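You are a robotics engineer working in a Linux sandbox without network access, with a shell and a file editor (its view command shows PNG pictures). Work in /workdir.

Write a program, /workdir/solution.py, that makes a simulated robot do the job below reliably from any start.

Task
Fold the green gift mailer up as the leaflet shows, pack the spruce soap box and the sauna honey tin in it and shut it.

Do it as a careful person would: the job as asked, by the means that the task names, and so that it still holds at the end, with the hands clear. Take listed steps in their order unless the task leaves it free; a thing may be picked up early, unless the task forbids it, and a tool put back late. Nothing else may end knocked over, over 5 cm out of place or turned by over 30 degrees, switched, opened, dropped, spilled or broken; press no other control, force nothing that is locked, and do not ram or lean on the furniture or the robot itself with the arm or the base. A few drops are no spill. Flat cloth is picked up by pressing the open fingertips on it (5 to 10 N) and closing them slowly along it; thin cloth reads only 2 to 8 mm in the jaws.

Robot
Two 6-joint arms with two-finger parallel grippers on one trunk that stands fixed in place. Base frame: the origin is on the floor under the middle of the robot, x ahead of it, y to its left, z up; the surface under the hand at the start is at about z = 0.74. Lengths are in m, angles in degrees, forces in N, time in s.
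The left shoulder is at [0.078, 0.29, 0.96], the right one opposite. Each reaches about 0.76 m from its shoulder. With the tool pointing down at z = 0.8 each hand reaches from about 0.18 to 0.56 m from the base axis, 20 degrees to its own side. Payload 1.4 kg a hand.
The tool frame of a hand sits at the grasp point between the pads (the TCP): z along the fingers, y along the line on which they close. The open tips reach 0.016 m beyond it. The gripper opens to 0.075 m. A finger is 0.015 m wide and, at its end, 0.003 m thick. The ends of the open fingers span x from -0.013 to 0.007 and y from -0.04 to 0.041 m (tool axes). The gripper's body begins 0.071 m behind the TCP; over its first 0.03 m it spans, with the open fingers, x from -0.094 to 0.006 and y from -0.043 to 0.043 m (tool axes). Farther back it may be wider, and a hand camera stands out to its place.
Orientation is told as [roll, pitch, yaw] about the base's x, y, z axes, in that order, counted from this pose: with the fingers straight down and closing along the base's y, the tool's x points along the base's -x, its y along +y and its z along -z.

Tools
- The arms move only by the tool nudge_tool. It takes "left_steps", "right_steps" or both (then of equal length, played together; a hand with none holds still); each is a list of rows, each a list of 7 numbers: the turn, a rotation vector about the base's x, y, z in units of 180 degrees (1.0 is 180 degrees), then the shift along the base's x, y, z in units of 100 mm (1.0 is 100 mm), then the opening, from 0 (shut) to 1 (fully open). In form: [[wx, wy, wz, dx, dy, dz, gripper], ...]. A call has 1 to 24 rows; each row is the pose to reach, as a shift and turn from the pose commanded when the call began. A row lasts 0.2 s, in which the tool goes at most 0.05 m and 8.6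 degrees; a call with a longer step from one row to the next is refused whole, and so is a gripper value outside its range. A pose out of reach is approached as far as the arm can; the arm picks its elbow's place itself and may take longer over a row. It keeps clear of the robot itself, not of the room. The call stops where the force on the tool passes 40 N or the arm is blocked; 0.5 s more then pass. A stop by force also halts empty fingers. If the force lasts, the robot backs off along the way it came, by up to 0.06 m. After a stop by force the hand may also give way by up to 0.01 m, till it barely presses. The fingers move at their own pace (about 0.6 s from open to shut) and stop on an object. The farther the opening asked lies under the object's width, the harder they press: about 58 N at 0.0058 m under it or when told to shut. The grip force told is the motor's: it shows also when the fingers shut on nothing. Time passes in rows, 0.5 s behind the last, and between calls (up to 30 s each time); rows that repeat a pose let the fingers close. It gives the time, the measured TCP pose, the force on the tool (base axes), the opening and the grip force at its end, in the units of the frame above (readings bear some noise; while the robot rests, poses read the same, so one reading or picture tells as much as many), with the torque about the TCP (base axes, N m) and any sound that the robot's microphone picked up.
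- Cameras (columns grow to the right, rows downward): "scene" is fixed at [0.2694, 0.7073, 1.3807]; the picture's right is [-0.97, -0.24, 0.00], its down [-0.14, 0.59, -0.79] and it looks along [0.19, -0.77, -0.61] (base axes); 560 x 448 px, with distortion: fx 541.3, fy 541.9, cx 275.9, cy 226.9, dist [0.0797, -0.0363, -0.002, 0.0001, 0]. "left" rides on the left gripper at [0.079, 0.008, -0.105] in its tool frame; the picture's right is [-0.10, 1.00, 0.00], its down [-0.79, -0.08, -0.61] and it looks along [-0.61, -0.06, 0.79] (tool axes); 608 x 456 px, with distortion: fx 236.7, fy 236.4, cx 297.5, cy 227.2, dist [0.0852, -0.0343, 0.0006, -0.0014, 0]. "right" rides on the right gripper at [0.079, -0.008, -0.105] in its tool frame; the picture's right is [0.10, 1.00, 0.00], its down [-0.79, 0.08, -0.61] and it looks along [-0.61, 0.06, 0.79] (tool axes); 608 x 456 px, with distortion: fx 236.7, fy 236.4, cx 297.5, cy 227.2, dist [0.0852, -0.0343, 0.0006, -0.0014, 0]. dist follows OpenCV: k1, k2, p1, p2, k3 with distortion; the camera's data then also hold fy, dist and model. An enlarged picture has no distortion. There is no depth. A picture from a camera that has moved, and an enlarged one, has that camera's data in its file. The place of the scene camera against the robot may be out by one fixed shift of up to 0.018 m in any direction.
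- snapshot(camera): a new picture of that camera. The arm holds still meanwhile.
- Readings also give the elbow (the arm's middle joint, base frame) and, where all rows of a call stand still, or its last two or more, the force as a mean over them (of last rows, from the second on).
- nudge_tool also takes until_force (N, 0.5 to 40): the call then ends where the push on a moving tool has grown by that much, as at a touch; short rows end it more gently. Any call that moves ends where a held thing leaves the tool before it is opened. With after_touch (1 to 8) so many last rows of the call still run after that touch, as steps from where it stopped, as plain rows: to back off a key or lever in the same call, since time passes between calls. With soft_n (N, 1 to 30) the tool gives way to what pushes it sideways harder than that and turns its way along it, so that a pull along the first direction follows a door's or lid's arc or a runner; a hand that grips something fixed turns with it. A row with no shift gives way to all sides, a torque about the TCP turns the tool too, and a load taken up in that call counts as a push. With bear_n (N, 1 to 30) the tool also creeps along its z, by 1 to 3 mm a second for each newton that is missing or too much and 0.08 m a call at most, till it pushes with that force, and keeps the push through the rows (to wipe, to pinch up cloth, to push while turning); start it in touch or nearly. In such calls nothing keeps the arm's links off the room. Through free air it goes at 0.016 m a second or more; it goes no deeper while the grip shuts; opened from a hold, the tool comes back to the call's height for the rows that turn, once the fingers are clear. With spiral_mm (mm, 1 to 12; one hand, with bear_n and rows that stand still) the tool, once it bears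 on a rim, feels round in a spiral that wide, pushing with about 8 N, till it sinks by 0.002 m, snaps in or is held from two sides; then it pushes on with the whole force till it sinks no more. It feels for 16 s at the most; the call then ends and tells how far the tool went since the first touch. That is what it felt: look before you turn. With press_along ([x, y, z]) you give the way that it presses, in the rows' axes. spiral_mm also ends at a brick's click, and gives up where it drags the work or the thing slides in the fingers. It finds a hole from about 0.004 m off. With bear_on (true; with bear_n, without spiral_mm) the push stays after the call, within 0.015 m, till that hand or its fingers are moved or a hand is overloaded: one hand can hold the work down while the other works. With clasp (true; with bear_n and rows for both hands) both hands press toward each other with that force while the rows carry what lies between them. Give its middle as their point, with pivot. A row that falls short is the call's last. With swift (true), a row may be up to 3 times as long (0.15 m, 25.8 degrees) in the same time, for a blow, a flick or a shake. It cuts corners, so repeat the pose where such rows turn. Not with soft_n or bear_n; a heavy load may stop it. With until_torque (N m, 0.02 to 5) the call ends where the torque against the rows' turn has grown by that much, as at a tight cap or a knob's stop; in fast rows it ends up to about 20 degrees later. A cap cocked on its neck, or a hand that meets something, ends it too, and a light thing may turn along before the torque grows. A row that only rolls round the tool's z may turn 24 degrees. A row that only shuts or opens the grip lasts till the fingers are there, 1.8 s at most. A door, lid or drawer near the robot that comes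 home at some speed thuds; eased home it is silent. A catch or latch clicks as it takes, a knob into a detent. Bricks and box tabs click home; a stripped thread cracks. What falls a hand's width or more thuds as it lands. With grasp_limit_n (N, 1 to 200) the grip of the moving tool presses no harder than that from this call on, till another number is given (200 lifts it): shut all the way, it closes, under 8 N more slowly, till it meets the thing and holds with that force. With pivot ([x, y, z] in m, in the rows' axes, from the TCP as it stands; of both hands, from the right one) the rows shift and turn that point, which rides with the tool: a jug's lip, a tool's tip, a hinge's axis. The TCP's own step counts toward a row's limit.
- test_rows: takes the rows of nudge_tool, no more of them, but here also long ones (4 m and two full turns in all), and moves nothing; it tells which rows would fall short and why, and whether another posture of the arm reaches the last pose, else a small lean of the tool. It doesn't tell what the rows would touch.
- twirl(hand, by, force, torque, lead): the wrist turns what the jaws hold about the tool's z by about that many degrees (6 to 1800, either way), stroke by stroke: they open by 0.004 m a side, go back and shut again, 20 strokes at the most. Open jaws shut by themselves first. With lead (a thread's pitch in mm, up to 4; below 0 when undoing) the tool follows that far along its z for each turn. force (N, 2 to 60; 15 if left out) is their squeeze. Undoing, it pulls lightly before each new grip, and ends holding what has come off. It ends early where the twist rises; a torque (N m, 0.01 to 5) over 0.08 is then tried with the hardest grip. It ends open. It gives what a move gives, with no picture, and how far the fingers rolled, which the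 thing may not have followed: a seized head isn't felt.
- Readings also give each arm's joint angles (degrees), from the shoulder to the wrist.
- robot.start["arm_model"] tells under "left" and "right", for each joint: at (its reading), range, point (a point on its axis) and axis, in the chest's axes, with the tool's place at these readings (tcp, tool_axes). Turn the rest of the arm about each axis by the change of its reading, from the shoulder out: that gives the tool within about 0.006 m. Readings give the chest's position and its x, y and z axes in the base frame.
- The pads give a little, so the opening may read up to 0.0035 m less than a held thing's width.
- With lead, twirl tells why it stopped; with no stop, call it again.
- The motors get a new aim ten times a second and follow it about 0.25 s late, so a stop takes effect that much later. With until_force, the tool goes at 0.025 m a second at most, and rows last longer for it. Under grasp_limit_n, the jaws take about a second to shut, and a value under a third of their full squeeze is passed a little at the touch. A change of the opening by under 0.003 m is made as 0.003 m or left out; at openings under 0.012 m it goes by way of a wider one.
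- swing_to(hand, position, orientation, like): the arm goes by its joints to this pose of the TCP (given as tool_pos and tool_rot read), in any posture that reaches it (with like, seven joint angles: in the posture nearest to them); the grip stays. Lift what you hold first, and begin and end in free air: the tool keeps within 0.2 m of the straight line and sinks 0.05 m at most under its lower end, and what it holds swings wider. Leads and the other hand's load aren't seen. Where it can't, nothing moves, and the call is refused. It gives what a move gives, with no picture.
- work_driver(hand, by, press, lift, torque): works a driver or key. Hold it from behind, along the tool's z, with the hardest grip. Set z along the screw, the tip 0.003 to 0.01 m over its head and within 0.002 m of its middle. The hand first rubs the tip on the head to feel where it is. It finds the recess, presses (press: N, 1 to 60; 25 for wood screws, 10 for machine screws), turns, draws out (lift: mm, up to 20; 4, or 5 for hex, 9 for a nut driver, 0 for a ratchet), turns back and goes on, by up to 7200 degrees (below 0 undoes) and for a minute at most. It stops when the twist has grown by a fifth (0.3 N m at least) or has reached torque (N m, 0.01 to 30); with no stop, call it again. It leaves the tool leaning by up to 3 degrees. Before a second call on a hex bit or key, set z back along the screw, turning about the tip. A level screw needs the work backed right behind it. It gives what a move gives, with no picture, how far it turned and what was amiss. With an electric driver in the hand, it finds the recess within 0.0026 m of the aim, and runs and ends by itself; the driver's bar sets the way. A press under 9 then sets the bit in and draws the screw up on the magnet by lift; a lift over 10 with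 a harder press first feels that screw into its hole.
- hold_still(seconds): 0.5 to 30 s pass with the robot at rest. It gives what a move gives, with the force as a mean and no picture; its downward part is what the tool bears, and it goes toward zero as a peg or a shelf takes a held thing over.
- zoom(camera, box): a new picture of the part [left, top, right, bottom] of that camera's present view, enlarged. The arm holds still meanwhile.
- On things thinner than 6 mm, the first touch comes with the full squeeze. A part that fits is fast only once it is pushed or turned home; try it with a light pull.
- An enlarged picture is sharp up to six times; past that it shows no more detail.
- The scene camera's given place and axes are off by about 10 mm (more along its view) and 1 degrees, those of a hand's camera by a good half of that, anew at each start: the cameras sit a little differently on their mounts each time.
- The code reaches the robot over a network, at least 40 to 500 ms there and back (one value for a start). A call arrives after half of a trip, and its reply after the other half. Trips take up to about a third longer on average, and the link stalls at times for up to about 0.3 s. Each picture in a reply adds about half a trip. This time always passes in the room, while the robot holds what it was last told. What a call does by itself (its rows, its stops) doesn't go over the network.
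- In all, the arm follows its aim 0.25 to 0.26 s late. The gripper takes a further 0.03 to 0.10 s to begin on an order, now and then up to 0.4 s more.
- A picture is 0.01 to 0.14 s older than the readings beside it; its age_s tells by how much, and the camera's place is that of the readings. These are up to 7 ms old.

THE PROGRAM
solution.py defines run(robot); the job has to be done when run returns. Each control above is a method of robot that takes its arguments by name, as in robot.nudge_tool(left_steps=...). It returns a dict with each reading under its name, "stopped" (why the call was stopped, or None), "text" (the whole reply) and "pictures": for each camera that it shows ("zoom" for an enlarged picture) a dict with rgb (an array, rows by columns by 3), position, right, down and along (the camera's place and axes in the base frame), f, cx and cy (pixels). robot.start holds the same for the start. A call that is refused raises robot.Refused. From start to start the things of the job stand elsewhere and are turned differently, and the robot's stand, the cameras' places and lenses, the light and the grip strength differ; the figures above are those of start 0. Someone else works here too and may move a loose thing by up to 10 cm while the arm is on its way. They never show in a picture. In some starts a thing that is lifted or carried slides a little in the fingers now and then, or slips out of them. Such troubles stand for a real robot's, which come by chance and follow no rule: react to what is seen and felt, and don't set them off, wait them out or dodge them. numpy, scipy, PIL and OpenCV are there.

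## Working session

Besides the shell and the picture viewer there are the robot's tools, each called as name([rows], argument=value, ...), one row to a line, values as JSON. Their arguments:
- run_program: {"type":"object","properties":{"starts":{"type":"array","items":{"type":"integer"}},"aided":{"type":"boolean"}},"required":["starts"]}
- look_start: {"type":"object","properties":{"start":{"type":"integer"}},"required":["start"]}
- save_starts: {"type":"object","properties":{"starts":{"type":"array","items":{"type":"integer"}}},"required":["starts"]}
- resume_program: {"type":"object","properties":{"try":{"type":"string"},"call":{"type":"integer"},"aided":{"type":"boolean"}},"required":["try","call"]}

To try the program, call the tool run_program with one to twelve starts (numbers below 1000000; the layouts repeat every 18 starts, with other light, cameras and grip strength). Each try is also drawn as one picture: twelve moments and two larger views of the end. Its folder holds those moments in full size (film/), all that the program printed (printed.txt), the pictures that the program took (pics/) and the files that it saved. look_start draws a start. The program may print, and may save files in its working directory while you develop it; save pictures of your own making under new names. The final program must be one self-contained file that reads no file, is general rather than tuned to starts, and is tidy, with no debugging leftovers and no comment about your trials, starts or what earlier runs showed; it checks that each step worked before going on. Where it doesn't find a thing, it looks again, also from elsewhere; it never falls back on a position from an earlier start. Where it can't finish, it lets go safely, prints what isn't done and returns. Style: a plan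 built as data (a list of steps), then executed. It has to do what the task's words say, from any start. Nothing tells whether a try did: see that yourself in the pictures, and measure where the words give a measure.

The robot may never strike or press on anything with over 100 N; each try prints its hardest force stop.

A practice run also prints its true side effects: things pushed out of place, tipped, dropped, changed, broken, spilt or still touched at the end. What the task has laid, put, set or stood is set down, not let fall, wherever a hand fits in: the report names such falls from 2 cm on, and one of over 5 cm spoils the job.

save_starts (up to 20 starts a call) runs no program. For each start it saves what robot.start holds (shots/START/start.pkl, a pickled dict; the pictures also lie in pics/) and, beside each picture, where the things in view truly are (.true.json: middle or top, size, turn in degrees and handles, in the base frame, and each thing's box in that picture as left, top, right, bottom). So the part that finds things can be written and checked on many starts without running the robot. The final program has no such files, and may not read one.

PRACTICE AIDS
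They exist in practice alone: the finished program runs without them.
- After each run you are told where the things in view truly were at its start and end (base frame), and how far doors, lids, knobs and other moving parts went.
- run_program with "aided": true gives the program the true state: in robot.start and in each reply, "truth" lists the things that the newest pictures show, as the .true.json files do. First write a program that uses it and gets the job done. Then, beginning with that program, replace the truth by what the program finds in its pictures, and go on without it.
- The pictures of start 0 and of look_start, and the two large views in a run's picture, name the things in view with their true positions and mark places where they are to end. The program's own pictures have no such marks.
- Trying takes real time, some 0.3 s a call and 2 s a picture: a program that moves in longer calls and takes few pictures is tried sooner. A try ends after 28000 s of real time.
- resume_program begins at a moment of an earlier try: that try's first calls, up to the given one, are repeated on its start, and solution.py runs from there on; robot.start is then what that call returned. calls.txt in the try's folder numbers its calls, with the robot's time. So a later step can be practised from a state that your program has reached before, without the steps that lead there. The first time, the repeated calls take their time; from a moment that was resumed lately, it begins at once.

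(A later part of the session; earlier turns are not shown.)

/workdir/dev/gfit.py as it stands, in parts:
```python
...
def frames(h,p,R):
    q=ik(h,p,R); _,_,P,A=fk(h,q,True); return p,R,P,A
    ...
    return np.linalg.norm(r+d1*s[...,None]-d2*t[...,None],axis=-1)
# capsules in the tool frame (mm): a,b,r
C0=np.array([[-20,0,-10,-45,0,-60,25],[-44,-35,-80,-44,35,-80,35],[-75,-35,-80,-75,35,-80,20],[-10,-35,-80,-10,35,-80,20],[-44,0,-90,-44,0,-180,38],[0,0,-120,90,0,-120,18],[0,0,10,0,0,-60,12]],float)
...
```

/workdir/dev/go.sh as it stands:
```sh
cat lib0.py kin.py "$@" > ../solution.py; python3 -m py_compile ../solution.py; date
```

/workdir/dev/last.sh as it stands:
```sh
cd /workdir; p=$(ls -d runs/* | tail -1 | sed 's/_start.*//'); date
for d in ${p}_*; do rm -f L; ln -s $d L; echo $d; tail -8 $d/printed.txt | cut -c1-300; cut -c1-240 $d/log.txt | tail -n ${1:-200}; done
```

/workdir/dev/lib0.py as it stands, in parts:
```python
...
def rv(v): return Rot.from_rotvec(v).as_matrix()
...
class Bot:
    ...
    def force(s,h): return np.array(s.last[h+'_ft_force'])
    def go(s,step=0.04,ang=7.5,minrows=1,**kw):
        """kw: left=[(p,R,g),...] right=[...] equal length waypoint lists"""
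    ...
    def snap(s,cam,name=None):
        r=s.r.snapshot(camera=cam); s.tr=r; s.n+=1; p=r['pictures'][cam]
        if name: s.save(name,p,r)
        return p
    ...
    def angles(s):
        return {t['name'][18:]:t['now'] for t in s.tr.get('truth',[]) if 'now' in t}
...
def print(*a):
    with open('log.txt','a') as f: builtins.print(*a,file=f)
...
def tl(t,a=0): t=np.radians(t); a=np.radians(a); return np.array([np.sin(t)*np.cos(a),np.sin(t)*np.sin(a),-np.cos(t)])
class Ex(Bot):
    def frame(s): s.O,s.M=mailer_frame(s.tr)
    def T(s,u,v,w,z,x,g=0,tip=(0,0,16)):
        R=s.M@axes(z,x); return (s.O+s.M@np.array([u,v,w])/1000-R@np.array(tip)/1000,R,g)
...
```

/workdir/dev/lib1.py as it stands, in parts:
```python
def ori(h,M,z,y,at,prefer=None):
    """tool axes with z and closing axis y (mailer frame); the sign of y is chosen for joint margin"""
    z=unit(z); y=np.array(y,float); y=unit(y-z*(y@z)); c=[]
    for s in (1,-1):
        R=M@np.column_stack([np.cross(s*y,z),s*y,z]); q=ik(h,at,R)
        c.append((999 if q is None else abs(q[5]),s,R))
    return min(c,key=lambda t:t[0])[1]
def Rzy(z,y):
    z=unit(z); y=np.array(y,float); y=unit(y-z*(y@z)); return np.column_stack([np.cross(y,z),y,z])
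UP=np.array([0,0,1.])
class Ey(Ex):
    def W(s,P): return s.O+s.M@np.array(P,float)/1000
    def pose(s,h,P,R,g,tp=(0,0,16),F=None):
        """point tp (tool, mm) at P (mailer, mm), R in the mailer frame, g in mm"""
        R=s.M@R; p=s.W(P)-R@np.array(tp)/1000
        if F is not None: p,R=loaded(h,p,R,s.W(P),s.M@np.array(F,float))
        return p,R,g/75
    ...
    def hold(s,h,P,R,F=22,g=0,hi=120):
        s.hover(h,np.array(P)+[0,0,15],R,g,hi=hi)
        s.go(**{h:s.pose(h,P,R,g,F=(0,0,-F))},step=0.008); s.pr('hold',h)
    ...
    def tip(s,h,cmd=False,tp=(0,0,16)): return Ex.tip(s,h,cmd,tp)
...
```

run_program(starts=[13,11,17], aided=true)

```text
start 13: the program ran to its end; ended at 26 s after 18 calls; force stops 0; side effects: gift box is still touched; picture: runs/021_start13/film.png
truly, at the start (base frame, m): green gift mailer middle [0.351, -0.133, 0.741], turned -106.0 degrees; spruce soap box middle [0.27, 0.183, 0.753], turned -91.0 degrees; green gift mailer inside top [0.355, -0.134, 0.743], turned -106.0 degrees; sauna honey tin middle [0.363, 0.175, 0.753], turned -101.0 degrees; green gift mailer front wall middle [0.27, -0.11, 0.741], turned to 0.0 degrees (shut 90.0, open 0.0); green gift mailer left front ear middle [0.3, -0.006, 0.741], turned to -0.0 degrees (shut 90.0, open 0.0); green gift mailer left outer wall middle [0.383, -0.018, 0.741], turned to -0.0 degrees (shut 90.0, open 0.0); green gift mailer back wall middle [0.432, -0.156, 0.741], turned to -0.0 degrees (shut 90.0, open 0.0); green gift mailer right front ear middle [0.241, -0.215, 0.741], turned to -0.0 degrees (shut 90.0, open 0.0); green gift mailer right outer wall middle [0.318, -0.247, 0.741], turned to -0.0 degrees (shut 90.0, open 0.0); green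 gift mailer left wall top middle [0.392, 0.014, 0.741], turned to 0.0 degrees (shut 90.0, open 0.0); green gift mailer left back ear middle [0.46, -0.051, 0.741], turned to 0.0 degrees (shut 90.0, open 0.0); small order tray middle [0.315, 0.179, 0.745], turned -95.0 degrees; green gift mailer right wall top middle [0.309, -0.28, 0.741], turned to 0.0 degrees (shut 90.0, open 0.0); green gift mailer right back ear middle [0.401, -0.26, 0.741], turned to 0.0 degrees (shut 90.0, open 0.0); green gift mailer left inner wall middle [0.401, 0.046, 0.741], turned to 0.0 degrees (shut 90.0, open 0.0)
truly, at the end (base frame, m): green gift mailer middle [0.351, -0.133, 0.741], turned -106.0 degrees; spruce soap box middle [0.27, 0.183, 0.753], turned -91.0 degrees; green gift mailer inside top [0.354, -0.134, 0.743], turned -106.0 degrees; sauna honey tin middle [0.363, 0.175, 0.753], turned -101.0 degrees; green gift mailer back wall middle [0.432, -0.156, 0.742], turned to 0.0 degrees (shut 90.0, open 0.0); green gift mailer left front ear middle [0.3, -0.006, 0.742], turned to 0.0 degrees (shut 90.0, open 0.0); green gift mailer front wall middle [0.27, -0.11, 0.742], turned to 1.2 degrees (shut 90.0, open 0.0); green gift mailer left outer wall middle [0.383, -0.018, 0.742], turned to 0.0 degrees (shut 90.0, open 0.0); green gift mailer left back ear middle [0.46, -0.051, 0.742], turned to 0.0 degrees (shut 90.0, open 0.0); green gift mailer right outer wall middle [0.318, -0.247, 0.742], turned to 0.0 degrees (shut 90.0, open 0.0); green gift mailer right back ear middle [0.401, -0.26, 0.742], turned to 0.0 degrees (shut 90.0, open 0.0); green gift mailer lid middle [0.512, -0.178, 0.742], turned to -0.0 degrees (shut 90.0, open 0.0); green gift mailer left wall top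 middle [0.392, 0.014, 0.742], turned to -0.0 degrees (shut 90.0, open 0.0); green gift mailer right front ear middle [0.241, -0.215, 0.742], turned to 0.0 degrees (shut 90.0, open 0.0); green gift mailer left lid wing middle [0.539, -0.083, 0.742], turned to -0.0 degrees (shut 90.0, open 0.0); green gift mailer right wall top middle [0.309, -0.28, 0.742], turned to -0.0 degrees (shut 90.0, open 0.0)
truly, parts that move: green gift mailer front wall turns from 90 (shut) to 0 (open) degrees: 0 at the start, 0 to 1.2 on the way, 1.2 at the end; green gift mailer left front ear turns from 90 (shut) to 0 (open) degrees: -0 at the start, -0 to -0 on the way, 0 at the end; green gift mailer left outer wall turns from 90 (shut) to 0 (open) degrees: -0 at the start, -0 to -0 on the way, 0 at the end; green gift mailer back wall turns from 90 (shut) to 0 (open) degrees: -0 at the start, -0 to -0 on the way, 0 at the end; green gift mailer right front ear turns from 90 (shut) to 0 (open) degrees: -0 at the start, -0 to -0 on the way, 0 at the end; green gift mailer right outer wall turns from 90 (shut) to 0 (open) degrees: -0 at the start, -0 to -0 on the way, 0 at the end; green gift mailer left wall top turns from 90 (shut) to 0 (open) degrees: 0 at the start, 0 to 0 on the way, -0 at the end; green gift mailer left back ear turns from 90 (shut) to 0 (open) degrees: 0 at the start, 0 to 0 on the way, 0 at the end

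start 11: the program ran to its end; ended at 32 s after 21 calls; force stops 0; side effects: gift box is still touched; picture: runs/021_start11/film.png
truly, at the start (base frame, m): green gift mailer middle [0.372, -0.132, 0.741], turned -99.0 degrees; spruce soap box middle [0.311, 0.17, 0.753], turned -54.0 degrees; green gift mailer inside top [0.376, -0.132, 0.743], turned -99.0 degrees; sauna honey tin middle [0.39, 0.219, 0.753], turned -64.0 degrees; green gift mailer front wall middle [0.289, -0.118, 0.741], turned to 0.0 degrees (shut 90.0, open 0.0); green gift mailer right outer wall middle [0.352, -0.249, 0.741], turned to -0.0 degrees (shut 90.0, open 0.0); green gift mailer back wall middle [0.455, -0.146, 0.741], turned to -0.0 degrees (shut 90.0, open 0.0); green gift mailer right front ear middle [0.272, -0.225, 0.741], turned to -0.0 degrees (shut 90.0, open 0.0); green gift mailer right back ear middle [0.436, -0.253, 0.741], turned to 0.0 degrees (shut 90.0, open 0.0); green gift mailer right wall top middle [0.346, -0.282, 0.741], turned to 0.0 degrees (shut 90.0, open 0.0); green gift mailer left outer wall middle [0.391, -0.014, 0.741], turned to -0.0 degrees (shut 90.0, open 0.0); green gift mailer right inner wall middle [0.341, -0.315, 0.741], turned to 0.0 degrees (shut 90.0, open 0.0); green gift mailer left front ear middle [0.308, -0.011, 0.741], turned to -0.0 degrees (shut 90.0, open 0.0); small order tray middle [0.349, 0.193, 0.745], turned -58.0 degrees; green gift mailer left back ear middle [0.472, -0.038, 0.741], turned to 0.0 degrees (shut 90.0, open 0.0); green gift mailer lid middle [0.537, -0.159, 0.741], turned to -0.0 degrees (shut 90.0, open 0.0)
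truly, at the end (base frame, m): green gift mailer middle [0.373, -0.132, 0.741], turned -100.0 degrees; spruce soap box middle [0.311, 0.17, 0.753], turned -54.0 degrees; green gift mailer inside top [0.377, -0.132, 0.743], turned -100.0 degrees; sauna honey tin middle [0.39, 0.219, 0.753], turned -64.0 degrees; green gift mailer back wall middle [0.456, -0.147, 0.742], turned to 0.0 degrees (shut 90.0, open 0.0); green gift mailer front wall middle [0.29, -0.117, 0.741], turned to 0.0 degrees (shut 90.0, open 0.0); green gift mailer left front ear middle [0.311, -0.01, 0.742], turned to 0.0 degrees (shut 90.0, open 0.0); green gift mailer left outer wall middle [0.394, -0.015, 0.742], turned to 0.1 degrees (shut 90.0, open 0.0); green gift mailer left back ear middle [0.474, -0.04, 0.742], turned to 0.0 degrees (shut 90.0, open 0.0); green gift mailer right back ear middle [0.436, -0.254, 0.742], turned to 0.0 degrees (shut 90.0, open 0.0); green gift mailer right outer wall middle [0.352, -0.249, 0.742], turned to 0.1 degrees (shut 90.0, open 0.0); green gift mailer left wall top middle [0.4, 0.019, 0.742], turned to -0.0 degrees (shut 90.0, open 0.0); green gift mailer lid middle [0.538, -0.162, 0.742], turned to -0.0 degrees (shut 90.0, open 0.0); green gift mailer left lid wing middle [0.556, -0.064, 0.742], turned to 0.0 degrees (shut 90.0, open 0.0); green gift mailer right front ear middle [0.272, -0.224, 0.742], turned to 0.0 degrees (shut 90.0, open 0.0); green gift mailer right wall top middle [0.346, -0.282, 0.742], turned to 0.0 degrees (shut 90.0, open 0.0)
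truly, parts that move: green gift mailer front wall turns from 90 (shut) to 0 (open) degrees: 0 at the start, 0 to 0 on the way, 0 at the end; green gift mailer right outer wall turns from 90 (shut) to 0 (open) degrees: -0 at the start, -0 to 0.1 on the way, 0.1 at the end; green gift mailer back wall turns from 90 (shut) to 0 (open) degrees: -0 at the start, -0 to -0 on the way, 0 at the end; green gift mailer right front ear turns from 90 (shut) to 0 (open) degrees: -0 at the start, -0 to -0 on the way, 0 at the end; green gift mailer right back ear turns from 90 (shut) to 0 (open) degrees: 0 at the start, 0 to 0 on the way, 0 at the end; green gift mailer right wall top turns from 90 (shut) to 0 (open) degrees: 0 at the start, 0 to 0 on the way, 0 at the end; green gift mailer left outer wall turns from 90 (shut) to 0 (open) degrees: -0 at the start, -0 to 0.1 on the way, 0.1 at the end; green gift mailer right inner wall turns from 90 (shut) to 0 (open) degrees: 0 at the start, 0 to 0 on the way, 0 at the end

start 17: the program crashed; ended at 20 s after 10 calls; force stops 0; side effects: gift box is still touched; picture: runs/021_start17/film.png
truly, at the start (base frame, m): green gift mailer middle [0.384, -0.171, 0.741], turned -88.0 degrees; spruce soap box middle [0.39, 0.144, 0.753], turned -112.0 degrees; green gift mailer inside top [0.388, -0.171, 0.743], turned -88.0 degrees; sauna honey tin middle [0.474, 0.103, 0.753], turned -122.0 degrees; water jug middle [0.485, 0.67, 0.912], turned -70.0 degrees; green gift mailer front wall middle [0.3, -0.174, 0.741], turned to 0.0 degrees (shut 90.0, open 0.0); green gift mailer left front ear middle [0.297, -0.065, 0.741], turned to -0.0 degrees (shut 90.0, open 0.0); green gift mailer left outer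 wall middle [0.38, -0.052, 0.741], turned to -0.0 degrees (shut 90.0, open 0.0); green gift mailer right front ear middle [0.305, -0.283, 0.741], turned to -0.0 degrees (shut 90.0, open 0.0); green gift mailer left wall top middle [0.378, -0.018, 0.741], turned to 0.0 degrees (shut 90.0, open 0.0); green gift mailer back wall middle [0.468, -0.168, 0.741], turned to -0.0 degrees (shut 90.0, open 0.0); green gift mailer right outer wall middle [0.388, -0.29, 0.741], turned to -0.0 degrees (shut 90.0, open 0.0); green gift mailer left inner wall middle [0.377, 0.015, 0.741], turned to 0.0 degrees (shut 90.0, open 0.0); green gift mailer left back ear middle [0.463, -0.059, 0.741], turned to 0.0 degrees (shut 90.0, open 0.0); green gift mailer right wall top middle [0.389, -0.324, 0.741], turned to 0.0 degrees (shut 90.0, open 0.0); green gift mailer right back ear middle [0.471, -0.277, 0.741], turned to 0.0 degrees (shut 90.0, open 0.0)
truly, at the end (base frame, m): green gift mailer middle [0.384, -0.171, 0.741], turned -88.0 degrees; spruce soap box middle [0.39, 0.144, 0.753], turned -112.0 degrees; green gift mailer inside top [0.388, -0.171, 0.743], turned -88.0 degrees; sauna honey tin middle [0.474, 0.103, 0.753], turned -122.0 degrees; green gift mailer back wall middle [0.468, -0.168, 0.741], turned to 0.0 degrees (shut 90.0, open 0.0); green gift mailer left back ear middle [0.463, -0.059, 0.741], turned to 0.0 degrees (shut 90.0, open 0.0); green gift mailer left outer wall middle [0.379, -0.052, 0.741], turned to 0.0 degrees (shut 90.0, open 0.0); green gift mailer front wall middle [0.299, -0.174, 0.741], turned to -0.0 degrees (shut 90.0, open 0.0); green gift mailer left front ear middle [0.297, -0.065, 0.741], turned to 0.0 degrees (shut 90.0, open 0.0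); green gift mailer left inner wall middle [0.377, 0.015, 0.742], turned to -0.0 degrees (shut 90.0, open 0.0); green gift mailer right back ear middle [0.471, -0.277, 0.741], turned to 0.0 degrees (shut 90.0, open 0.0); green gift mailer left wall top middle [0.378, -0.018, 0.742], turned to -0.0 degrees (shut 90.0, open 0.0); green gift mailer lid middle [0.551, -0.165, 0.741], turned to -0.0 degrees (shut 90.0, open 0.0); green gift mailer right outer wall middle [0.388, -0.29, 0.741], turned to 0.0 degrees (shut 90.0, open 0.0); green gift mailer left lid wing middle [0.548, -0.066, 0.741], turned to 0.0 degrees (shut 90.0, open 0.0); green gift mailer right front ear middle [0.304, -0.283, 0.742], turned to 0.0 degrees (shut 90.0, open 0.0)
truly, parts that move: green gift mailer front wall turns from 90 (shut) to 0 (open) degrees: 0 at the start, 0 to 0 on the way, -0 at the end; green gift mailer left front ear turns from 90 (shut) to 0 (open) degrees: -0 at the start, -0 to -0 on the way, 0 at the end; green gift mailer left outer wall turns from 90 (shut) to 0 (open) degrees: -0 at the start, -0 to -0 on the way, 0 at the end; green gift mailer right front ear turns from 90 (shut) to 0 (open) degrees: -0 at the start, -0 to -0 on the way, 0 at the end; green gift mailer left wall top turns from 90 (shut) to 0 (open) degrees: 0 at the start, 0 to 0 on the way, -0 at the end; green gift mailer back wall turns from 90 (shut) to 0 (open) degrees: -0 at the start, -0 to -0 on the way, 0 at the end; green gift mailer right outer wall turns from 90 (shut) to 0 (open) degrees: -0 at the start, -0 to -0 on the way, 0 at the end; green gift mailer left inner wall turns from 90 (shut) to 0 (open) degrees: 0 at the start, 0 to 0 on the way, -0 at the end
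AttributeError: 'NoneType' object has no attribute 'radians'

The above exception was the direct cause of the following exception:

Traceback (most recent call last):
  File "solution.py", line 209, in run
    c=b.lift('left',[-54,40,0],[1,0,0],60,load=14,tilt=tilt,A=A,hi=40)
  File "solution.py", line 190, in lift
    s.go(**{h:s.pose(h,E+UP*z,Rf(tilt),g,tp,F=n*f)},step=0.008)
              ~~~~~~^^^^^^^^^^^^^^^^^^^^^^^^^^^^^^
  File "solution.py", line 165, in pose
    if F is not None: p,R=loaded(h,p,R,s.W(P),s.M@np.array(F,float))
                          ~~~~~~^^^^^^^^^^^^^^^^^^^^^^^^^^^^^^^^^^^^
  File "solution.py", line 147, in loaded
    q=ik(h,p,R); _,_,P,A=fk(h,q,True)
                         ~~^^^^^^^^^^
  File "solution.py", line 138, in fk
    q=np.radians(q); s=1 if h=='left' else -1; az=-s*q[0]; e=np.array([np.cos(az),np.sin(az),0]); n=np.array([-e[1],e[0],0]); up=np.array([0,0,1.])
TypeError: loop of ufunc does not support argument 0 of type NoneType which has no callable radians method
```

```bash
cd /workdir; sh dev/last.sh
```

```text
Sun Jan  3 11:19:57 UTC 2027
runs/021_start11
   margin right -0.11460028605134198 13 17 [ 21.5472  50.5076  60.3763  88.1146  60.0365 -69.7573]
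hold r tip 16.2,18.6,1.1 cmd 31.0,10.5,-23.3 F 5.1,1.9,27.0 g0 |  M[0 0 1] y-99 t0
table l tip -125.7,39.7,2.9 cmd -124.0,40.0,-1.0 F -1.4,1.1,5.2 g40.0/0.1 |  M[0 0 1] y-99 t0
push14.0 l tip -113.6,43.1,3.7 cmd -72.1,46.1,12.3 F -14.2,-1.1,3.0 g41.1/5.8 |  M[0 0 1] y-100 t0
arc60 l tip -62.4,42.0,61.3 cmd -63.2,43.7,60.8 F -2.9,4.4,0.7 g40.0/0.2 |  M[1 0 1] y-100 t0
   ! left  row 1 (row 1: the arm would meet the other arm; short by 0.022 m and 2.0 degrees)
off l tip -53.9,47.0,60.5 cmd -53.9,47.0,60.5 F 0.7,-0.9,-0.9 g40 |  M[1 0 1] y-100 t0
table l tip -125.3,36.1,2.5 cmd -124.0,40.0,-4.0 F -1.5,1.0,7.7 g39.9/0.1 |  M[1 0 1] y-100 t0
push8.0 l tip -114.2,39.3,3.7 cmd -91.6,43.2,5.9 F -8.2,-0.4,4.3 g40.5/2.5 |  M[1 0 1] y-100 t0
   ! left  row 10 (row 10: the arm would meet the other arm; short by 0.006 m and 1.0 degrees)
arc60 l tip -82.8,39.7,48.4 cmd -82.8,39.7,48.4 F -0.1,-0.4,-2.5 g40.0/0.1 |  M[1 0 1] y-100 t0
   ! left  row 1 (row 1: the arm would meet the other arm; short by 0.017 m and 6.0 degrees)
off l tip -64.9,39.1,57.0 cmd -64.9,39.1,57.0 F 2.3,-1.6,-1.2 g40 |  M[1 0 1] y-100 t0
runs/021_start13
hold r tip 16.2,17.2,1.0 cmd 32.9,8.6,-22.1 F 3.7,1.3,29.4 g0 |  M[0 0 1] y-106 t0
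table l tip -126.9,39.8,6.3 cmd -124.0,40.0,2.0 F -1.7,1.0,7.3 g39.1/0.0 |  M[0 0 1] y-106 t0
push14.0 l tip -106.8,43.7,8.0 cmd -73.3,45.3,14.5 F -9.1,-0.0,3.5 g39.8/4.0 |  M[0 0 1] y-106 t0
arc60 l tip -58.6,40.0,67.2 cmd -64.0,43.3,64.5 F -2.5,3.7,0.9 g39.1/0.1 |  M[0 0 1] y-106 t0
off l tip -105.2,44.7,48.9 cmd -105.4,40.0,49.2 F 2.1,-3.4,-1.2 g39 |  M[0 0 1] y-106 t0
table l tip -125.7,41.2,7.5 cmd -124.0,40.0,2.0 F -3.1,2.5,10.3 g39.1/0.0 |  M[0 0 1] y-106 t0
push8.0 l tip -109.2,42.5,9.0 cmd -92.4,42.7,12.1 F -5.8,0.1,5.1 g39.6/2.5 |  M[0 0 1] y-106 t0
arc60 l tip -70.2,40.4,62.3 cmd -73.4,41.7,63.9 F 0.1,-1.0,-1.9 g39.1/0.1 | F=1 M[0 0 1] y-106 t0
off l tip -99.1,40.7,52.5 cmd -105.4,40.0,49.2 F 0.9,-0.5,0.1 g39 | F=1 M[0 0 1] y-106 t0
runs/021_start17
    if F is not None: p,R=loaded(h,p,R,s.W(P),s.M@np.array(F,float))
                          ~~~~~~^^^^^^^^^^^^^^^^^^^^^^^^^^^^^^^^^^^^
  File "solution.py", line 147, in loaded
    q=ik(h,p,R); _,_,P,A=fk(h,q,True)
                         ~~^^^^^^^^^^
  File "solution.py", line 138, in fk
    q=np.radians(q); s=1 if h=='left' else -1; az=-s*q[0]; e=np.array([np.cos(az),np.sin(az),0]); n=np.array([-e[1],e[0],0]); up=np.array([0,0,1.])
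TypeError: loop of ufunc does not support argument 0 of type NoneType which has no callable radians method
   margin right -9.005522137096762 14 18 [ 18.8659  54.1598  54.4169  97.0055  65.2556 -84.0129]
   ! right row 14 (row 14: joint 4 at its end (1 is at the shoulder); short by 0.012 m and 7.0 degrees)
hold r tip 16.9,20.4,0.7 cmd 29.5,15.9,-22.6 F 6.2,1.2,28.2 g0 |  M[0 0 1] y-88 t0
   margin left -99 12 14 None
   ! left  row 9 (row 9: the arm would meet the other arm; short by 0.014 m and 3.0 degrees)
   ! left  row 1 (row 1: the arm would meet the other arm; short by 0.004 m and 1.0 degrees)
   ! left  row 1 (row 1: the arm would meet the other arm; short by 0.004 m and 1.0 degrees)
   ! left  row 1 (row 1: the arm would meet the other arm; short by 0.005 m and 1.0 degrees)
   ! left  row 1 (row 1: the arm would meet the other arm; short by 0.005 m and 1.0 degrees)
   ! left  row 1 (row 1: the arm would meet the other arm; short by 0.005 m and 1.0 degrees)
   ! left  row 1 (row 1: the arm would meet the other arm; short by 0.005 m and 1.0 degrees)
table l tip -107.8,151.2,97.3 cmd -107.8,151.2,97.3 F -1.6,3.6,-0.5 g40.1/0.0 |  M[0 0 1] y-88 t0
```

```bash
cd /workdir/dev; cat > e5.py <<'E'
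def trial(s,h,H,n,L,tilt,lean,load,back=False,g=30):
    H=np.array(H,float); n=np.array(n,float); E=H-n*L; t=np.cross(UP,n)
    z=n*np.sin(np.radians(tilt))-UP*np.cos(np.radians(tilt)); sg=ori(h,s.M,z,n,s.W(E))
    R=rv(n*np.radians(lean))@Rzy(z,sg*n); x=7 if R[2,0]<0 else -8
    tp=(x if lean else 0,-sg*g/2,16) if not back else (x if lean else 0,sg*3,16); g=0 if back else g
    s.go(**{h:[s.pose(h,E-n*10+UP*25,R,g,tp)]}); z=4.
    for k in range(6):
        s.go(**{h:s.pose(h,E-n*10+UP*z,R,g,tp)},step=0.008)
        if s.force(h)[2]>5: break
        z-=3
    z0=s.tip(h,tp=tp)[2]; z=z0-2
    for f in np.linspace(0,load,4)[1:]:
        s.go(**{h:s.pose(h,E+UP*z,R,g,tp,F=n*f)},step=0.008)
        z-=np.clip((6-s.force(h)[2])/3,-2,2)
    o=[]
    for k in range(12):
        p=s.tip(h,tp=tp); a=s.angles().get('front wall',-1); o.append(f"{p[2]-z0:.1f}/{a:.1f}/{s.last[h+'_grip_force']:.1f}")
        if k==0: u0=p[0]
        if p[0]>u0+8 or a>11: break
        z+=2; s.go(**{h:s.pose(h,E+UP*z,R,g,tp,F=n*load)})
    print(f'tilt {tilt} lean {lean} back {back} z0 {z0:.1f} u {u0:.0f}:',' '.join(o))
    s.go(**{h:s.pose(h,E-n*15+UP*20,R,g,tp)})
def run(robot):
    b=Ey(robot); b.frame()
    b.go(left=(np.array([.30,.2,.95]),None,None))
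    z=tl(35,150); Rh=Rzy(z,np.array([1,0,0])*ori('right',b.M,z,[1,0,0],b.W([40,20,0])))
    b.hold('right',[15,25,3],Rh,27)
    b.go(left=(np.array([.24,.05,.85]),None,None)); b.snap('scene')
    for tilt,lean,back in [(12,0,0),(0,0,0),(-8,0,0),(25,0,0),(5,10,0),(5,-10,0),(20,0,1),(8,0,1)]:
        trial(b,'left',[-54,40,0],[1,0,0],60,tilt,lean,11,back)
E
sh go.sh lib1.py e5.py
```

```text
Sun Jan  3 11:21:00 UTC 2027
```

run_program(starts=[13,11], aided=true)

```text
start 13: the program ran to its end; ended at 136 s after 141 calls; force stops 0; side effects: gift box is still touched; picture: runs/022_start13/film.png
truly, at the start (base frame, m): green gift mailer middle [0.351, -0.133, 0.741], turned -106.0 degrees; spruce soap box middle [0.27, 0.183, 0.753], turned -91.0 degrees; green gift mailer inside top [0.355, -0.134, 0.743], turned -106.0 degrees; sauna honey tin middle [0.363, 0.175, 0.753], turned -101.0 degrees; green gift mailer front wall middle [0.27, -0.11, 0.741], turned to 0.0 degrees (shut 90.0, open 0.0); green gift mailer left front ear middle [0.3, -0.006, 0.741], turned to -0.0 degrees (shut 90.0, open 0.0); green gift mailer left outer wall middle [0.383, -0.018, 0.741], turned to -0.0 degrees (shut 90.0, open 0.0); green gift mailer back wall middle [0.432, -0.156, 0.741], turned to -0.0 degrees (shut 90.0, open 0.0); green gift mailer right front ear middle [0.241, -0.215, 0.741], turned to -0.0 degrees (shut 90.0, open 0.0); green gift mailer right outer wall middle [0.318, -0.247, 0.741], turned to -0.0 degrees (shut 90.0, open 0.0); green gift mailer left wall top middle [0.392, 0.014, 0.741], turned to 0.0 degrees (shut 90.0, open 0.0); green gift mailer left back ear middle [0.46, -0.051, 0.741], turned to 0.0 degrees (shut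 90.0, open 0.0); small order tray middle [0.315, 0.179, 0.745], turned -95.0 degrees; green gift mailer right wall top middle [0.309, -0.28, 0.741], turned to 0.0 degrees (shut 90.0, open 0.0); green gift mailer right back ear middle [0.401, -0.26, 0.741], turned to 0.0 degrees (shut 90.0, open 0.0); green gift mailer left inner wall middle [0.401, 0.046, 0.741], turned to 0.0 degrees (shut 90.0, open 0.0)
truly, at the end (base frame, m): green gift mailer middle [0.35, -0.133, 0.741], turned -106.0 degrees; spruce soap box middle [0.27, 0.183, 0.753], turned -91.0 degrees; green gift mailer inside top [0.354, -0.134, 0.743], turned -106.0 degrees; sauna honey tin middle [0.363, 0.175, 0.753], turned -101.0 degrees; green gift mailer back wall middle [0.431, -0.156, 0.741], turned to 0.0 degrees (shut 90.0, open 0.0); green gift mailer left front ear middle [0.299, -0.006, 0.742], turned to 0.0 degrees (shut 90.0, open 0.0); green gift mailer front wall middle [0.269, -0.11, 0.741], turned to 0.0 degrees (shut 90.0, open 0.0); green gift mailer left outer wall middle [0.382, -0.019, 0.741], turned to 0.0 degrees (shut 90.0, open 0.0); green gift mailer left back ear middle [0.459, -0.051, 0.741], turned to 0.0 degrees (shut 90.0, open 0.0); green gift mailer right outer wall middle [0.318, -0.248, 0.741], turned to 0.0 degrees (shut 90.0, open 0.0); green gift mailer right back ear middle [0.4, -0.26, 0.741], turned to 0.0 degrees (shut 90.0, open 0.0); green gift mailer left wall top middle [0.391, 0.014, 0.742], turned to -0.0 degrees (shut 90.0, open 0.0); green gift mailer lid middle [0.511, -0.179, 0.741], turned to -0.0 degrees (shut 90.0, open 0.0); green gift mailer right front ear middle [0.24, -0.215, 0.742], turned to 0.0 degrees (shut 90.0, open 0.0); green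 gift mailer left lid wing middle [0.538, -0.083, 0.741], turned to 0.0 degrees (shut 90.0, open 0.0); green gift mailer right wall top middle [0.308, -0.28, 0.742], turned to -0.0 degrees (shut 90.0, open 0.0)
truly, parts that move: green gift mailer front wall turns from 90 (shut) to 0 (open) degrees: 0 at the start, 0 to 7.2 on the way, 0 at the end; green gift mailer left front ear turns from 90 (shut) to 0 (open) degrees: -0 at the start, -0 to -0 on the way, 0 at the end; green gift mailer left outer wall turns from 90 (shut) to 0 (open) degrees: -0 at the start, -0 to -0 on the way, 0 at the end; green gift mailer back wall turns from 90 (shut) to 0 (open) degrees: -0 at the start, -0 to -0 on the way, 0 at the end; green gift mailer right front ear turns from 90 (shut) to 0 (open) degrees: -0 at the start, -0 to -0 on the way, 0 at the end; green gift mailer right outer wall turns from 90 (shut) to 0 (open) degrees: -0 at the start, -0 to -0 on the way, 0 at the end; green gift mailer left wall top turns from 90 (shut) to 0 (open) degrees: 0 at the start, 0 to 0 on the way, -0 at the end; green gift mailer left back ear turns from 90 (shut) to 0 (open) degrees: 0 at the start, 0 to 0 on the way, 0 at the end

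start 11: the program ran to its end; ended at 130 s after 130 calls; force stops 0; side effects: gift box is still touched; picture: runs/022_start11/film.png
truly, at the start (base frame, m): green gift mailer middle [0.372, -0.132, 0.741], turned -99.0 degrees; spruce soap box middle [0.311, 0.17, 0.753], turned -54.0 degrees; green gift mailer inside top [0.376, -0.132, 0.743], turned -99.0 degrees; sauna honey tin middle [0.39, 0.219, 0.753], turned -64.0 degrees; green gift mailer front wall middle [0.289, -0.118, 0.741], turned to 0.0 degrees (shut 90.0, open 0.0); green gift mailer right outer wall middle [0.352, -0.249, 0.741], turned to -0.0 degrees (shut 90.0, open 0.0); green gift mailer back wall middle [0.455, -0.146, 0.741], turned to -0.0 degrees (shut 90.0, open 0.0); green gift mailer right front ear middle [0.272, -0.225, 0.741], turned to -0.0 degrees (shut 90.0, open 0.0); green gift mailer right back ear middle [0.436, -0.253, 0.741], turned to 0.0 degrees (shut 90.0, open 0.0); green gift mailer right wall top middle [0.346, -0.282, 0.741], turned to 0.0 degrees (shut 90.0, open 0.0); green gift mailer left outer wall middle [0.391, -0.014, 0.741], turned to -0.0 degrees (shut 90.0, open 0.0); green gift mailer right inner wall middle [0.341, -0.315, 0.741], turned to 0.0 degrees (shut 90.0, open 0.0); green gift mailer left front ear middle [0.308, -0.011, 0.741], turned to -0.0 degrees (shut 90.0, open 0.0); small order tray middle [0.349, 0.193, 0.745], turned -58.0 degrees; green gift mailer left back ear middle [0.472, -0.038, 0.741], turned to 0.0 degrees (shut 90.0, open 0.0); green gift mailer lid middle [0.537, -0.159, 0.741], turned to -0.0 degrees (shut 90.0, open 0.0)
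truly, at the end (base frame, m): green gift mailer middle [0.371, -0.132, 0.741], turned -100.0 degrees; spruce soap box middle [0.311, 0.17, 0.753], turned -54.0 degrees; green gift mailer inside top [0.375, -0.133, 0.743], turned -100.0 degrees; sauna honey tin middle [0.39, 0.219, 0.753], turned -64.0 degrees; green gift mailer back wall middle [0.455, -0.146, 0.742], turned to 0.0 degrees (shut 90.0, open 0.0); green gift mailer front wall middle [0.288, -0.118, 0.742], turned to 0.4 degrees (shut 90.0, open 0.0); green gift mailer left front ear middle [0.308, -0.011, 0.742], turned to 0.0 degrees (shut 90.0, open 0.0); green gift mailer left outer wall middle [0.391, -0.015, 0.742], turned to 0.0 degrees (shut 90.0, open 0.0); green gift mailer left back ear middle [0.472, -0.039, 0.742], turned to 0.0 degrees (shut 90.0, open 0.0); green gift mailer right back ear middle [0.435, -0.253, 0.742], turned to -0.0 degrees (shut 90.0, open 0.0); green gift mailer right outer wall middle [0.351, -0.249, 0.741], turned to 0.0 degrees (shut 90.0, open 0.0); green gift mailer left wall top middle [0.397, 0.019, 0.742], turned to -0.0 degrees (shut 90.0, open 0.0); green gift mailer lid middle [0.536, -0.16, 0.742], turned to -0.0 degrees (shut 90.0, open 0.0); green gift mailer right front ear middle [0.271, -0.225, 0.742], turned to 0.0 degrees (shut 90.0, open 0.0); green gift mailer left lid wing middle [0.553, -0.062, 0.742], turned to -0.0 degrees (shut 90.0, open 0.0); green gift mailer right wall top middle [0.345, -0.282, 0.742], turned to -0.0 degrees (shut 90.0, open 0.0)
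truly, parts that move: green gift mailer front wall turns from 90 (shut) to 0 (open) degrees: 0 at the start, 0 to 10.2 on the way, 0.4 at the end; green gift mailer right outer wall turns from 90 (shut) to 0 (open) degrees: -0 at the start, -0 to -0 on the way, 0 at the end; green gift mailer back wall turns from 90 (shut) to 0 (open) degrees: -0 at the start, -0 to -0 on the way, 0 at the end; green gift mailer right front ear turns from 90 (shut) to 0 (open) degrees: -0 at the start, -0 to -0 on the way, 0 at the end; green gift mailer right back ear turns from 90 (shut) to 0 (open) degrees: 0 at the start, 0 to 0 on the way, -0 at the end; green gift mailer right wall top turns from 90 (shut) to 0 (open) degrees: 0 at the start, 0 to 0 on the way, -0 at the end; green gift mailer left outer wall turns from 90 (shut) to 0 (open) degrees: -0 at the start, -0 to -0 on the way, 0 at the end; green gift mailer right inner wall turns from 90 (shut) to 0 (open) degrees: 0 at the start, 0 to 0 on the way, 0 at the end
```

```bash
cd /workdir; sh dev/last.sh
```

```text
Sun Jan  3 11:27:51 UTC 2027
runs/022_start11
   margin right -0.11460028605134198 13 17 [ 21.5472  50.5076  60.3763  88.1146  60.0365 -69.7573]
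hold r tip 16.8,18.6,1.2 cmd 31.0,10.5,-23.3 F 6.7,2.6,26.8 g0 |  M[0 0 1] y-99 t0
tilt 12 lean 0 back 0 z0 2.6 u -115: 0.9/-0.0/4.6 1.1/-0.0/4.7 1.5/0.0/4.8 1.8/0.0/4.8 2.7/0.7/4.9 3.8/1.3/4.4 6.1/3.5/4.9 8.0/5.0/5.0 9.8/6.7/4.8 11.7/8.8/4.2 13.2/10.2/4.1 24.4/0.1/0.0
tilt 0 lean 0 back 0 z0 3.7 u -84: 2.5/-0.0/0.5 2.8/-0.0/0.1 3.2/-0.0/0.0 3.8/-0.0/0.1 4.3/-0.0/0.1 6.2/-0.0/0.1 6.7/-0.0/0.0 9.8/-0.0/0.0 11.7/-0.0/0.1 13.1/-0.0/0.1 14.6/-0.0/0.0 16.9/-0.0/0.0
tilt -8 lean 0 back 0 z0 8.3 u -83: -2.0/0.0/0.0 -1.9/0.0/0.0 -1.6/0.0/0.1 -1.3/0.0/0.1 -0.8/0.0/0.0 0.7/0.0/0.0 2.6/-0.0/0.2 4.8/-0.0/0.1 6.8/-0.0/0.1 6.9/-0.0/0.2 6.9/-0.0/0.0 6.9/-0.0/0.1
tilt 25 lean 0 back 0 z0 2.0 u -115: 1.6/0.0/4.3 2.1/0.0/3.5 2.3/0.0/3.9 2.8/0.0/4.8 3.4/0.0/5.0 3.9/0.0/5.1 14.9/-0.0/0.1
tilt 5 lean 10 back 0 z0 1.3 u -116: -0.3/-0.0/5.1 0.2/-0.0/4.7 0.7/-0.0/4.9 1.0/-0.0/4.5 1.2/-0.0/4.4 1.6/-0.0/4.3 3.6/0.0/4.5 9.3/-0.0/0.1
tilt 5 lean -10 back 0 z0 2.1 u -114: 0.9/-0.0/4.5 1.4/-0.0/5.3 2.1/0.0/5.1 2.4/0.0/4.7 3.0/0.0/4.7 4.3/1.0/4.8 6.1/2.8/5.0 7.6/4.3/5.5 11.1/7.6/3.9 11.5/7.8/3.7 13.2/9.4/4.3 19.4/0.0/0.0
tilt 20 lean 0 back 1 z0 2.3 u -115: 0.9/0.0/39.9 1.3/0.0/40.3 2.2/0.0/40.4 2.6/0.0/40.1 3.1/0.0/39.6 4.4/0.0/40.0 14.5/-0.0/40.5
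tilt 8 lean 0 back 1 z0 2.2 u -114: 0.8/-0.0/40.8 1.3/-0.0/41.5 1.6/0.0/40.5 1.9/0.0/40.4 2.6/0.0/40.0 3.0/0.2/40.4 5.3/2.2/39.8 17.0/0.4/40.2
runs/022_start13
hold r tip 16.3,17.6,0.7 cmd 32.9,8.6,-22.1 F 3.9,2.1,30.1 g0 |  M[0 0 1] y-106 t0
tilt 12 lean 0 back 0 z0 6.5 u -107: 1.6/-0.0/3.7 1.9/-0.0/3.8 2.4/-0.0/3.4 2.7/0.0/3.8 4.8/2.0/3.1 5.8/2.9/3.0 7.8/4.6/3.2 9.6/6.0/3.1 11.0/7.2/3.2 20.6/0.2/0.0
tilt 0 lean 0 back 0 z0 7.2 u -107: 1.3/-0.0/2.1 1.3/-0.0/3.1 2.6/-0.0/0.7
tilt -8 lean 0 back 0 z0 10.8 u -83: -1.4/-0.0/0.0 -1.4/-0.0/0.0 -1.0/0.0/0.0 -0.4/0.0/0.0 0.9/0.0/0.0 2.9/0.0/0.1 5.0/0.0/0.1 7.5/0.0/0.1 8.4/0.0/0.1 10.2/0.0/0.1 12.6/0.0/0.1 14.4/0.0/0.2
   ! left  row 5 (row 5: the arm would meet the robot's body; short by 0.003 m and 7.0 degrees)
   ! left  row 1 (row 1: the arm would meet the robot's body; short by 0.005 m and 3.0 degrees)
   ! left  row 1 (row 1: the arm would meet the robot's body; short by 0.007 m and 3.0 degrees)
   ! left  row 1 (row 1: the arm would meet the robot's body; short by 0.008 m and 3.0 degrees)
   ! left  row 1 (row 1: the arm would meet the robot's body; short by 0.007 m and 2.0 degrees)
   ! left  row 1 (row 1: the arm would meet the robot's body; short by 0.007 m and 2.0 degrees)
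   ! left  row 1 (row 1: the arm would meet the robot's body; short by 0.008 m and 2.0 degrees)
tilt 25 lean 0 back 0 z0 21.8 u -88: 9.9/0.0/0.0 10.1/0.0/0.1 10.6/0.0/0.0 12.1/0.0/0.0 13.0/0.0/0.1 16.0/0.0/0.2 17.5/0.0/0.0 19.6/0.0/0.0 21.7/0.0/0.0 23.1/0.0/0.1 25.7/0.0/0.0 27.5/0.0/0.1
   ! left  row 2 (row 2: the arm would meet the robot's body; short by 0.021 m and 3.0 degrees)
tilt 5 lean 10 back 0 z0 5.5 u -108: 0.9/-0.0/2.8 0.9/-0.0/2.8 1.3/-0.0/2.8 2.2/0.5/2.6 2.7/0.6/3.2 3.3/1.1/2.6 5.7/2.9/3.0 7.2/4.6/2.8 8.8/6.1/3.0 12.5/1.7/0.0 17.8/-0.0/0.1
tilt 5 lean -10 back 0 z0 6.0 u -106: 1.9/-0.0/2.5 2.4/-0.0/2.9 5.4/-0.0/0.1
   ! left  row 2 (row 2: the arm would meet the robot's body; short by 0.004 m and 4.0 degrees)
   ! left  row 1 (row 1: the arm would meet the robot's body; short by 0.006 m and 4.0 degrees)
   ! left  row 1 (row 1: the arm would meet the robot's body; short by 0.007 m and 4.0 degrees)
   ! left  row 1 (row 1: the arm would meet the robot's body; short by 0.008 m and 4.0 degrees)
   ! left  row 1 (row 1: the arm would meet the robot's body; short by 0.007 m and 3.0 degrees)
   ! left  row 1 (row 1: the arm would meet the robot's body; short by 0.007 m and 3.0 degrees)
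   ! left  row 1 (row 1: the arm would meet the robot's body; short by 0.007 m and 2.0 degrees)
   ! left  row 1 (row 1: the arm would meet the robot's body; short by 0.005 m and 6.0 degrees)
tilt 20 lean 0 back 1 z0 19.4 u -88: 11.7/0.0/46.1 11.9/0.0/46.0 12.3/0.0/46.5 12.8/0.0/46.2 14.1/0.0/45.9 16.5/0.0/46.3 18.2/0.0/46.1 20.1/0.0/45.4 21.6/0.0/46.4 23.9/0.0/46.2 26.0/0.0/45.4 28.2/0.0/46.6
   ! left  row 1 (row 1: the arm would meet the robot's body; short by 0.009 m and 1.0 degrees)
   ! left  row 1 (row 1: the arm would meet the robot's body; short by 0.009 m and 5.0 degrees)
   ! left  row 1 (row 1: the arm would meet the robot's body; short by 0.008 m and 3.0 degrees)
   ! left  row 1 (row 1: the arm would meet the robot's body; short by 0.007 m and 3.0 degrees)
   ! left  row 1 (row 1: the arm would meet the robot's body; short by 0.007 m and 2.0 degrees)
   ! left  row 1 (row 1: the arm would meet the robot's body; short by 0.006 m and 2.0 degrees)
   ! left  row 1 (row 1: the arm would meet the robot's body; short by 0.008 m and 2.0 degrees)
   ! left  row 1 (row 1: the arm would meet the robot's body; short by 0.007 m and 2.0 degrees)
tilt 8 lean 0 back 1 z0 43.7 u -88: 3.8/0.0/46.0 3.7/0.0/46.1 4.0/0.0/46.1 4.8/0.0/46.0 6.0/0.0/46.1 8.2/0.0/45.3 10.7/0.0/45.9 13.1/0.0/46.1 13.8/0.0/46.5 15.9/0.0/46.2 18.9/0.0/45.8 20.1/0.0/45.9
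   ! left  row 2 (row 2: the arm would meet the robot's body; short by 0.017 m and 2.0 degrees)
```

```bash
cd /workdir/dev; cat > gfit3.py <<'E'
exec(open('gfit.py').read().split('# capsules')[0])
import collections
def pts(h,p,R):
    _,_,P,A=frames(h,p,R); s=1 if h=='left' else -1; x0=-s*A[4]; W=P[4]; z=R[:,2]; T=lambda *a:p+R@np.array(a)/1000
    return {'tip':T(0,0,16),'fb+':T(-90,35,-60),'fb-':T(-90,-35,-60),'fc+':T(0,35,-80),'fc-':T(0,-35,-80),'cyl0':T(-44,0,-95),'cyl1':T(-44,0,-140),'W':W,'cam':T(79,s*8,-105),'cam2':T(90,s*8,-120),'P4':P[3],'mot':W-x0*.07,'P3':P[2],'fm':(P[2]+P[3])/2}
B,OK=[],[]
for kind,g,mv,fx,P,r,why,s,a,other in D:
    if kind=='body' and 'body' in why and r>1 and not other:
        try: B.append(pts(mv,P[r-1][0]+np.array([max(0,s-.004),0,0]),P[0][1]))
        except Exception: pass
K=list(B[0]); X=np.array([[b[k] for k in K] for b in B])*1000
def d(y):
    lo=np.array([-1000,-1000,y[1]]); hi=np.array([y[0],1000,y[2]])
    return np.linalg.norm(np.maximum(np.maximum(lo-X,X-hi),0),axis=-1)-y[3:]
y0=np.r_[130,820,880,[10,10,10,10,10,40,40,45,15,15,45,35,45,35]]
y=least_squares(lambda y:np.r_[d(y).min(1),(y-y0)*.1],y0,loss='cauchy',f_scale=4).x
print(y[:3].round(),dict(zip(K,y[3:].round().tolist())),np.percentile(d(y).min(1),[1,5,25,50,75,95,99]).round(1),collections.Counter(K[i] for i in d(y).argmin(1)))
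i=np.argsort(-d(y).min(1))[:6]
for j in i: print(round(d(y).min(1)[j]),{k:X[j,K.index(k)].round().tolist() for k in ('tip','W','cam','P4')})
E
python3 gfit3.py
```

```text
[200. 777. 901.] {'tip': 0.0, 'fb+': 0.0, 'fb-': 0.0, 'fc+': 0.0, 'fc-': 0.0, 'cyl0': 0.0, 'cyl1': 0.0, 'W': 0.0, 'cam': -2.0, 'cam2': 0.0, 'P4': 23.0, 'mot': 0.0, 'P3': 45.0, 'fm': 35.0} [-0.1 -0.  -0.  -0.  -0.  -0.   0.1] Counter({'fc+': 72, 'cam2': 52, 'fb-': 35, 'tip': 28, 'fc-': 20, 'fb+': 15, 'cyl0': 11, 'W': 7, 'mot': 3, 'cyl1': 3, 'P4': 1})
0 {'tip': [228.0, 260.0, 815.0], 'W': [247.0, 347.0, 981.0], 'cam': [142.0, 271.0, 932.0], 'P4': [245.0, 346.0, 1054.0]}
0 {'tip': [251.0, -318.0, 847.0], 'W': [141.0, -324.0, 998.0], 'cam': [200.0, -426.0, 929.0], 'P4': [104.0, -313.0, 1062.0]}
0 {'tip': [327.0, 59.0, 750.0], 'W': [223.0, 70.0, 906.0], 'cam': [186.0, 84.0, 775.0], 'P4': [215.0, 53.0, 978.0]}
0 {'tip': [162.0, -280.0, 786.0], 'W': [306.0, -269.0, 906.0], 'cam': [171.0, -279.0, 930.0], 'P4': [350.0, -264.0, 965.0]}
0 {'tip': [169.0, -304.0, 841.0], 'W': [167.0, -323.0, 1027.0], 'cam': [152.0, -417.0, 928.0], 'P4': [167.0, -323.0, 1101.0]}
0 {'tip': [173.0, 222.0, 840.0], 'W': [168.0, 293.0, 1013.0], 'cam': [72.0, 222.0, 944.0], 'P4': [148.0, 294.0, 1085.0]}
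```

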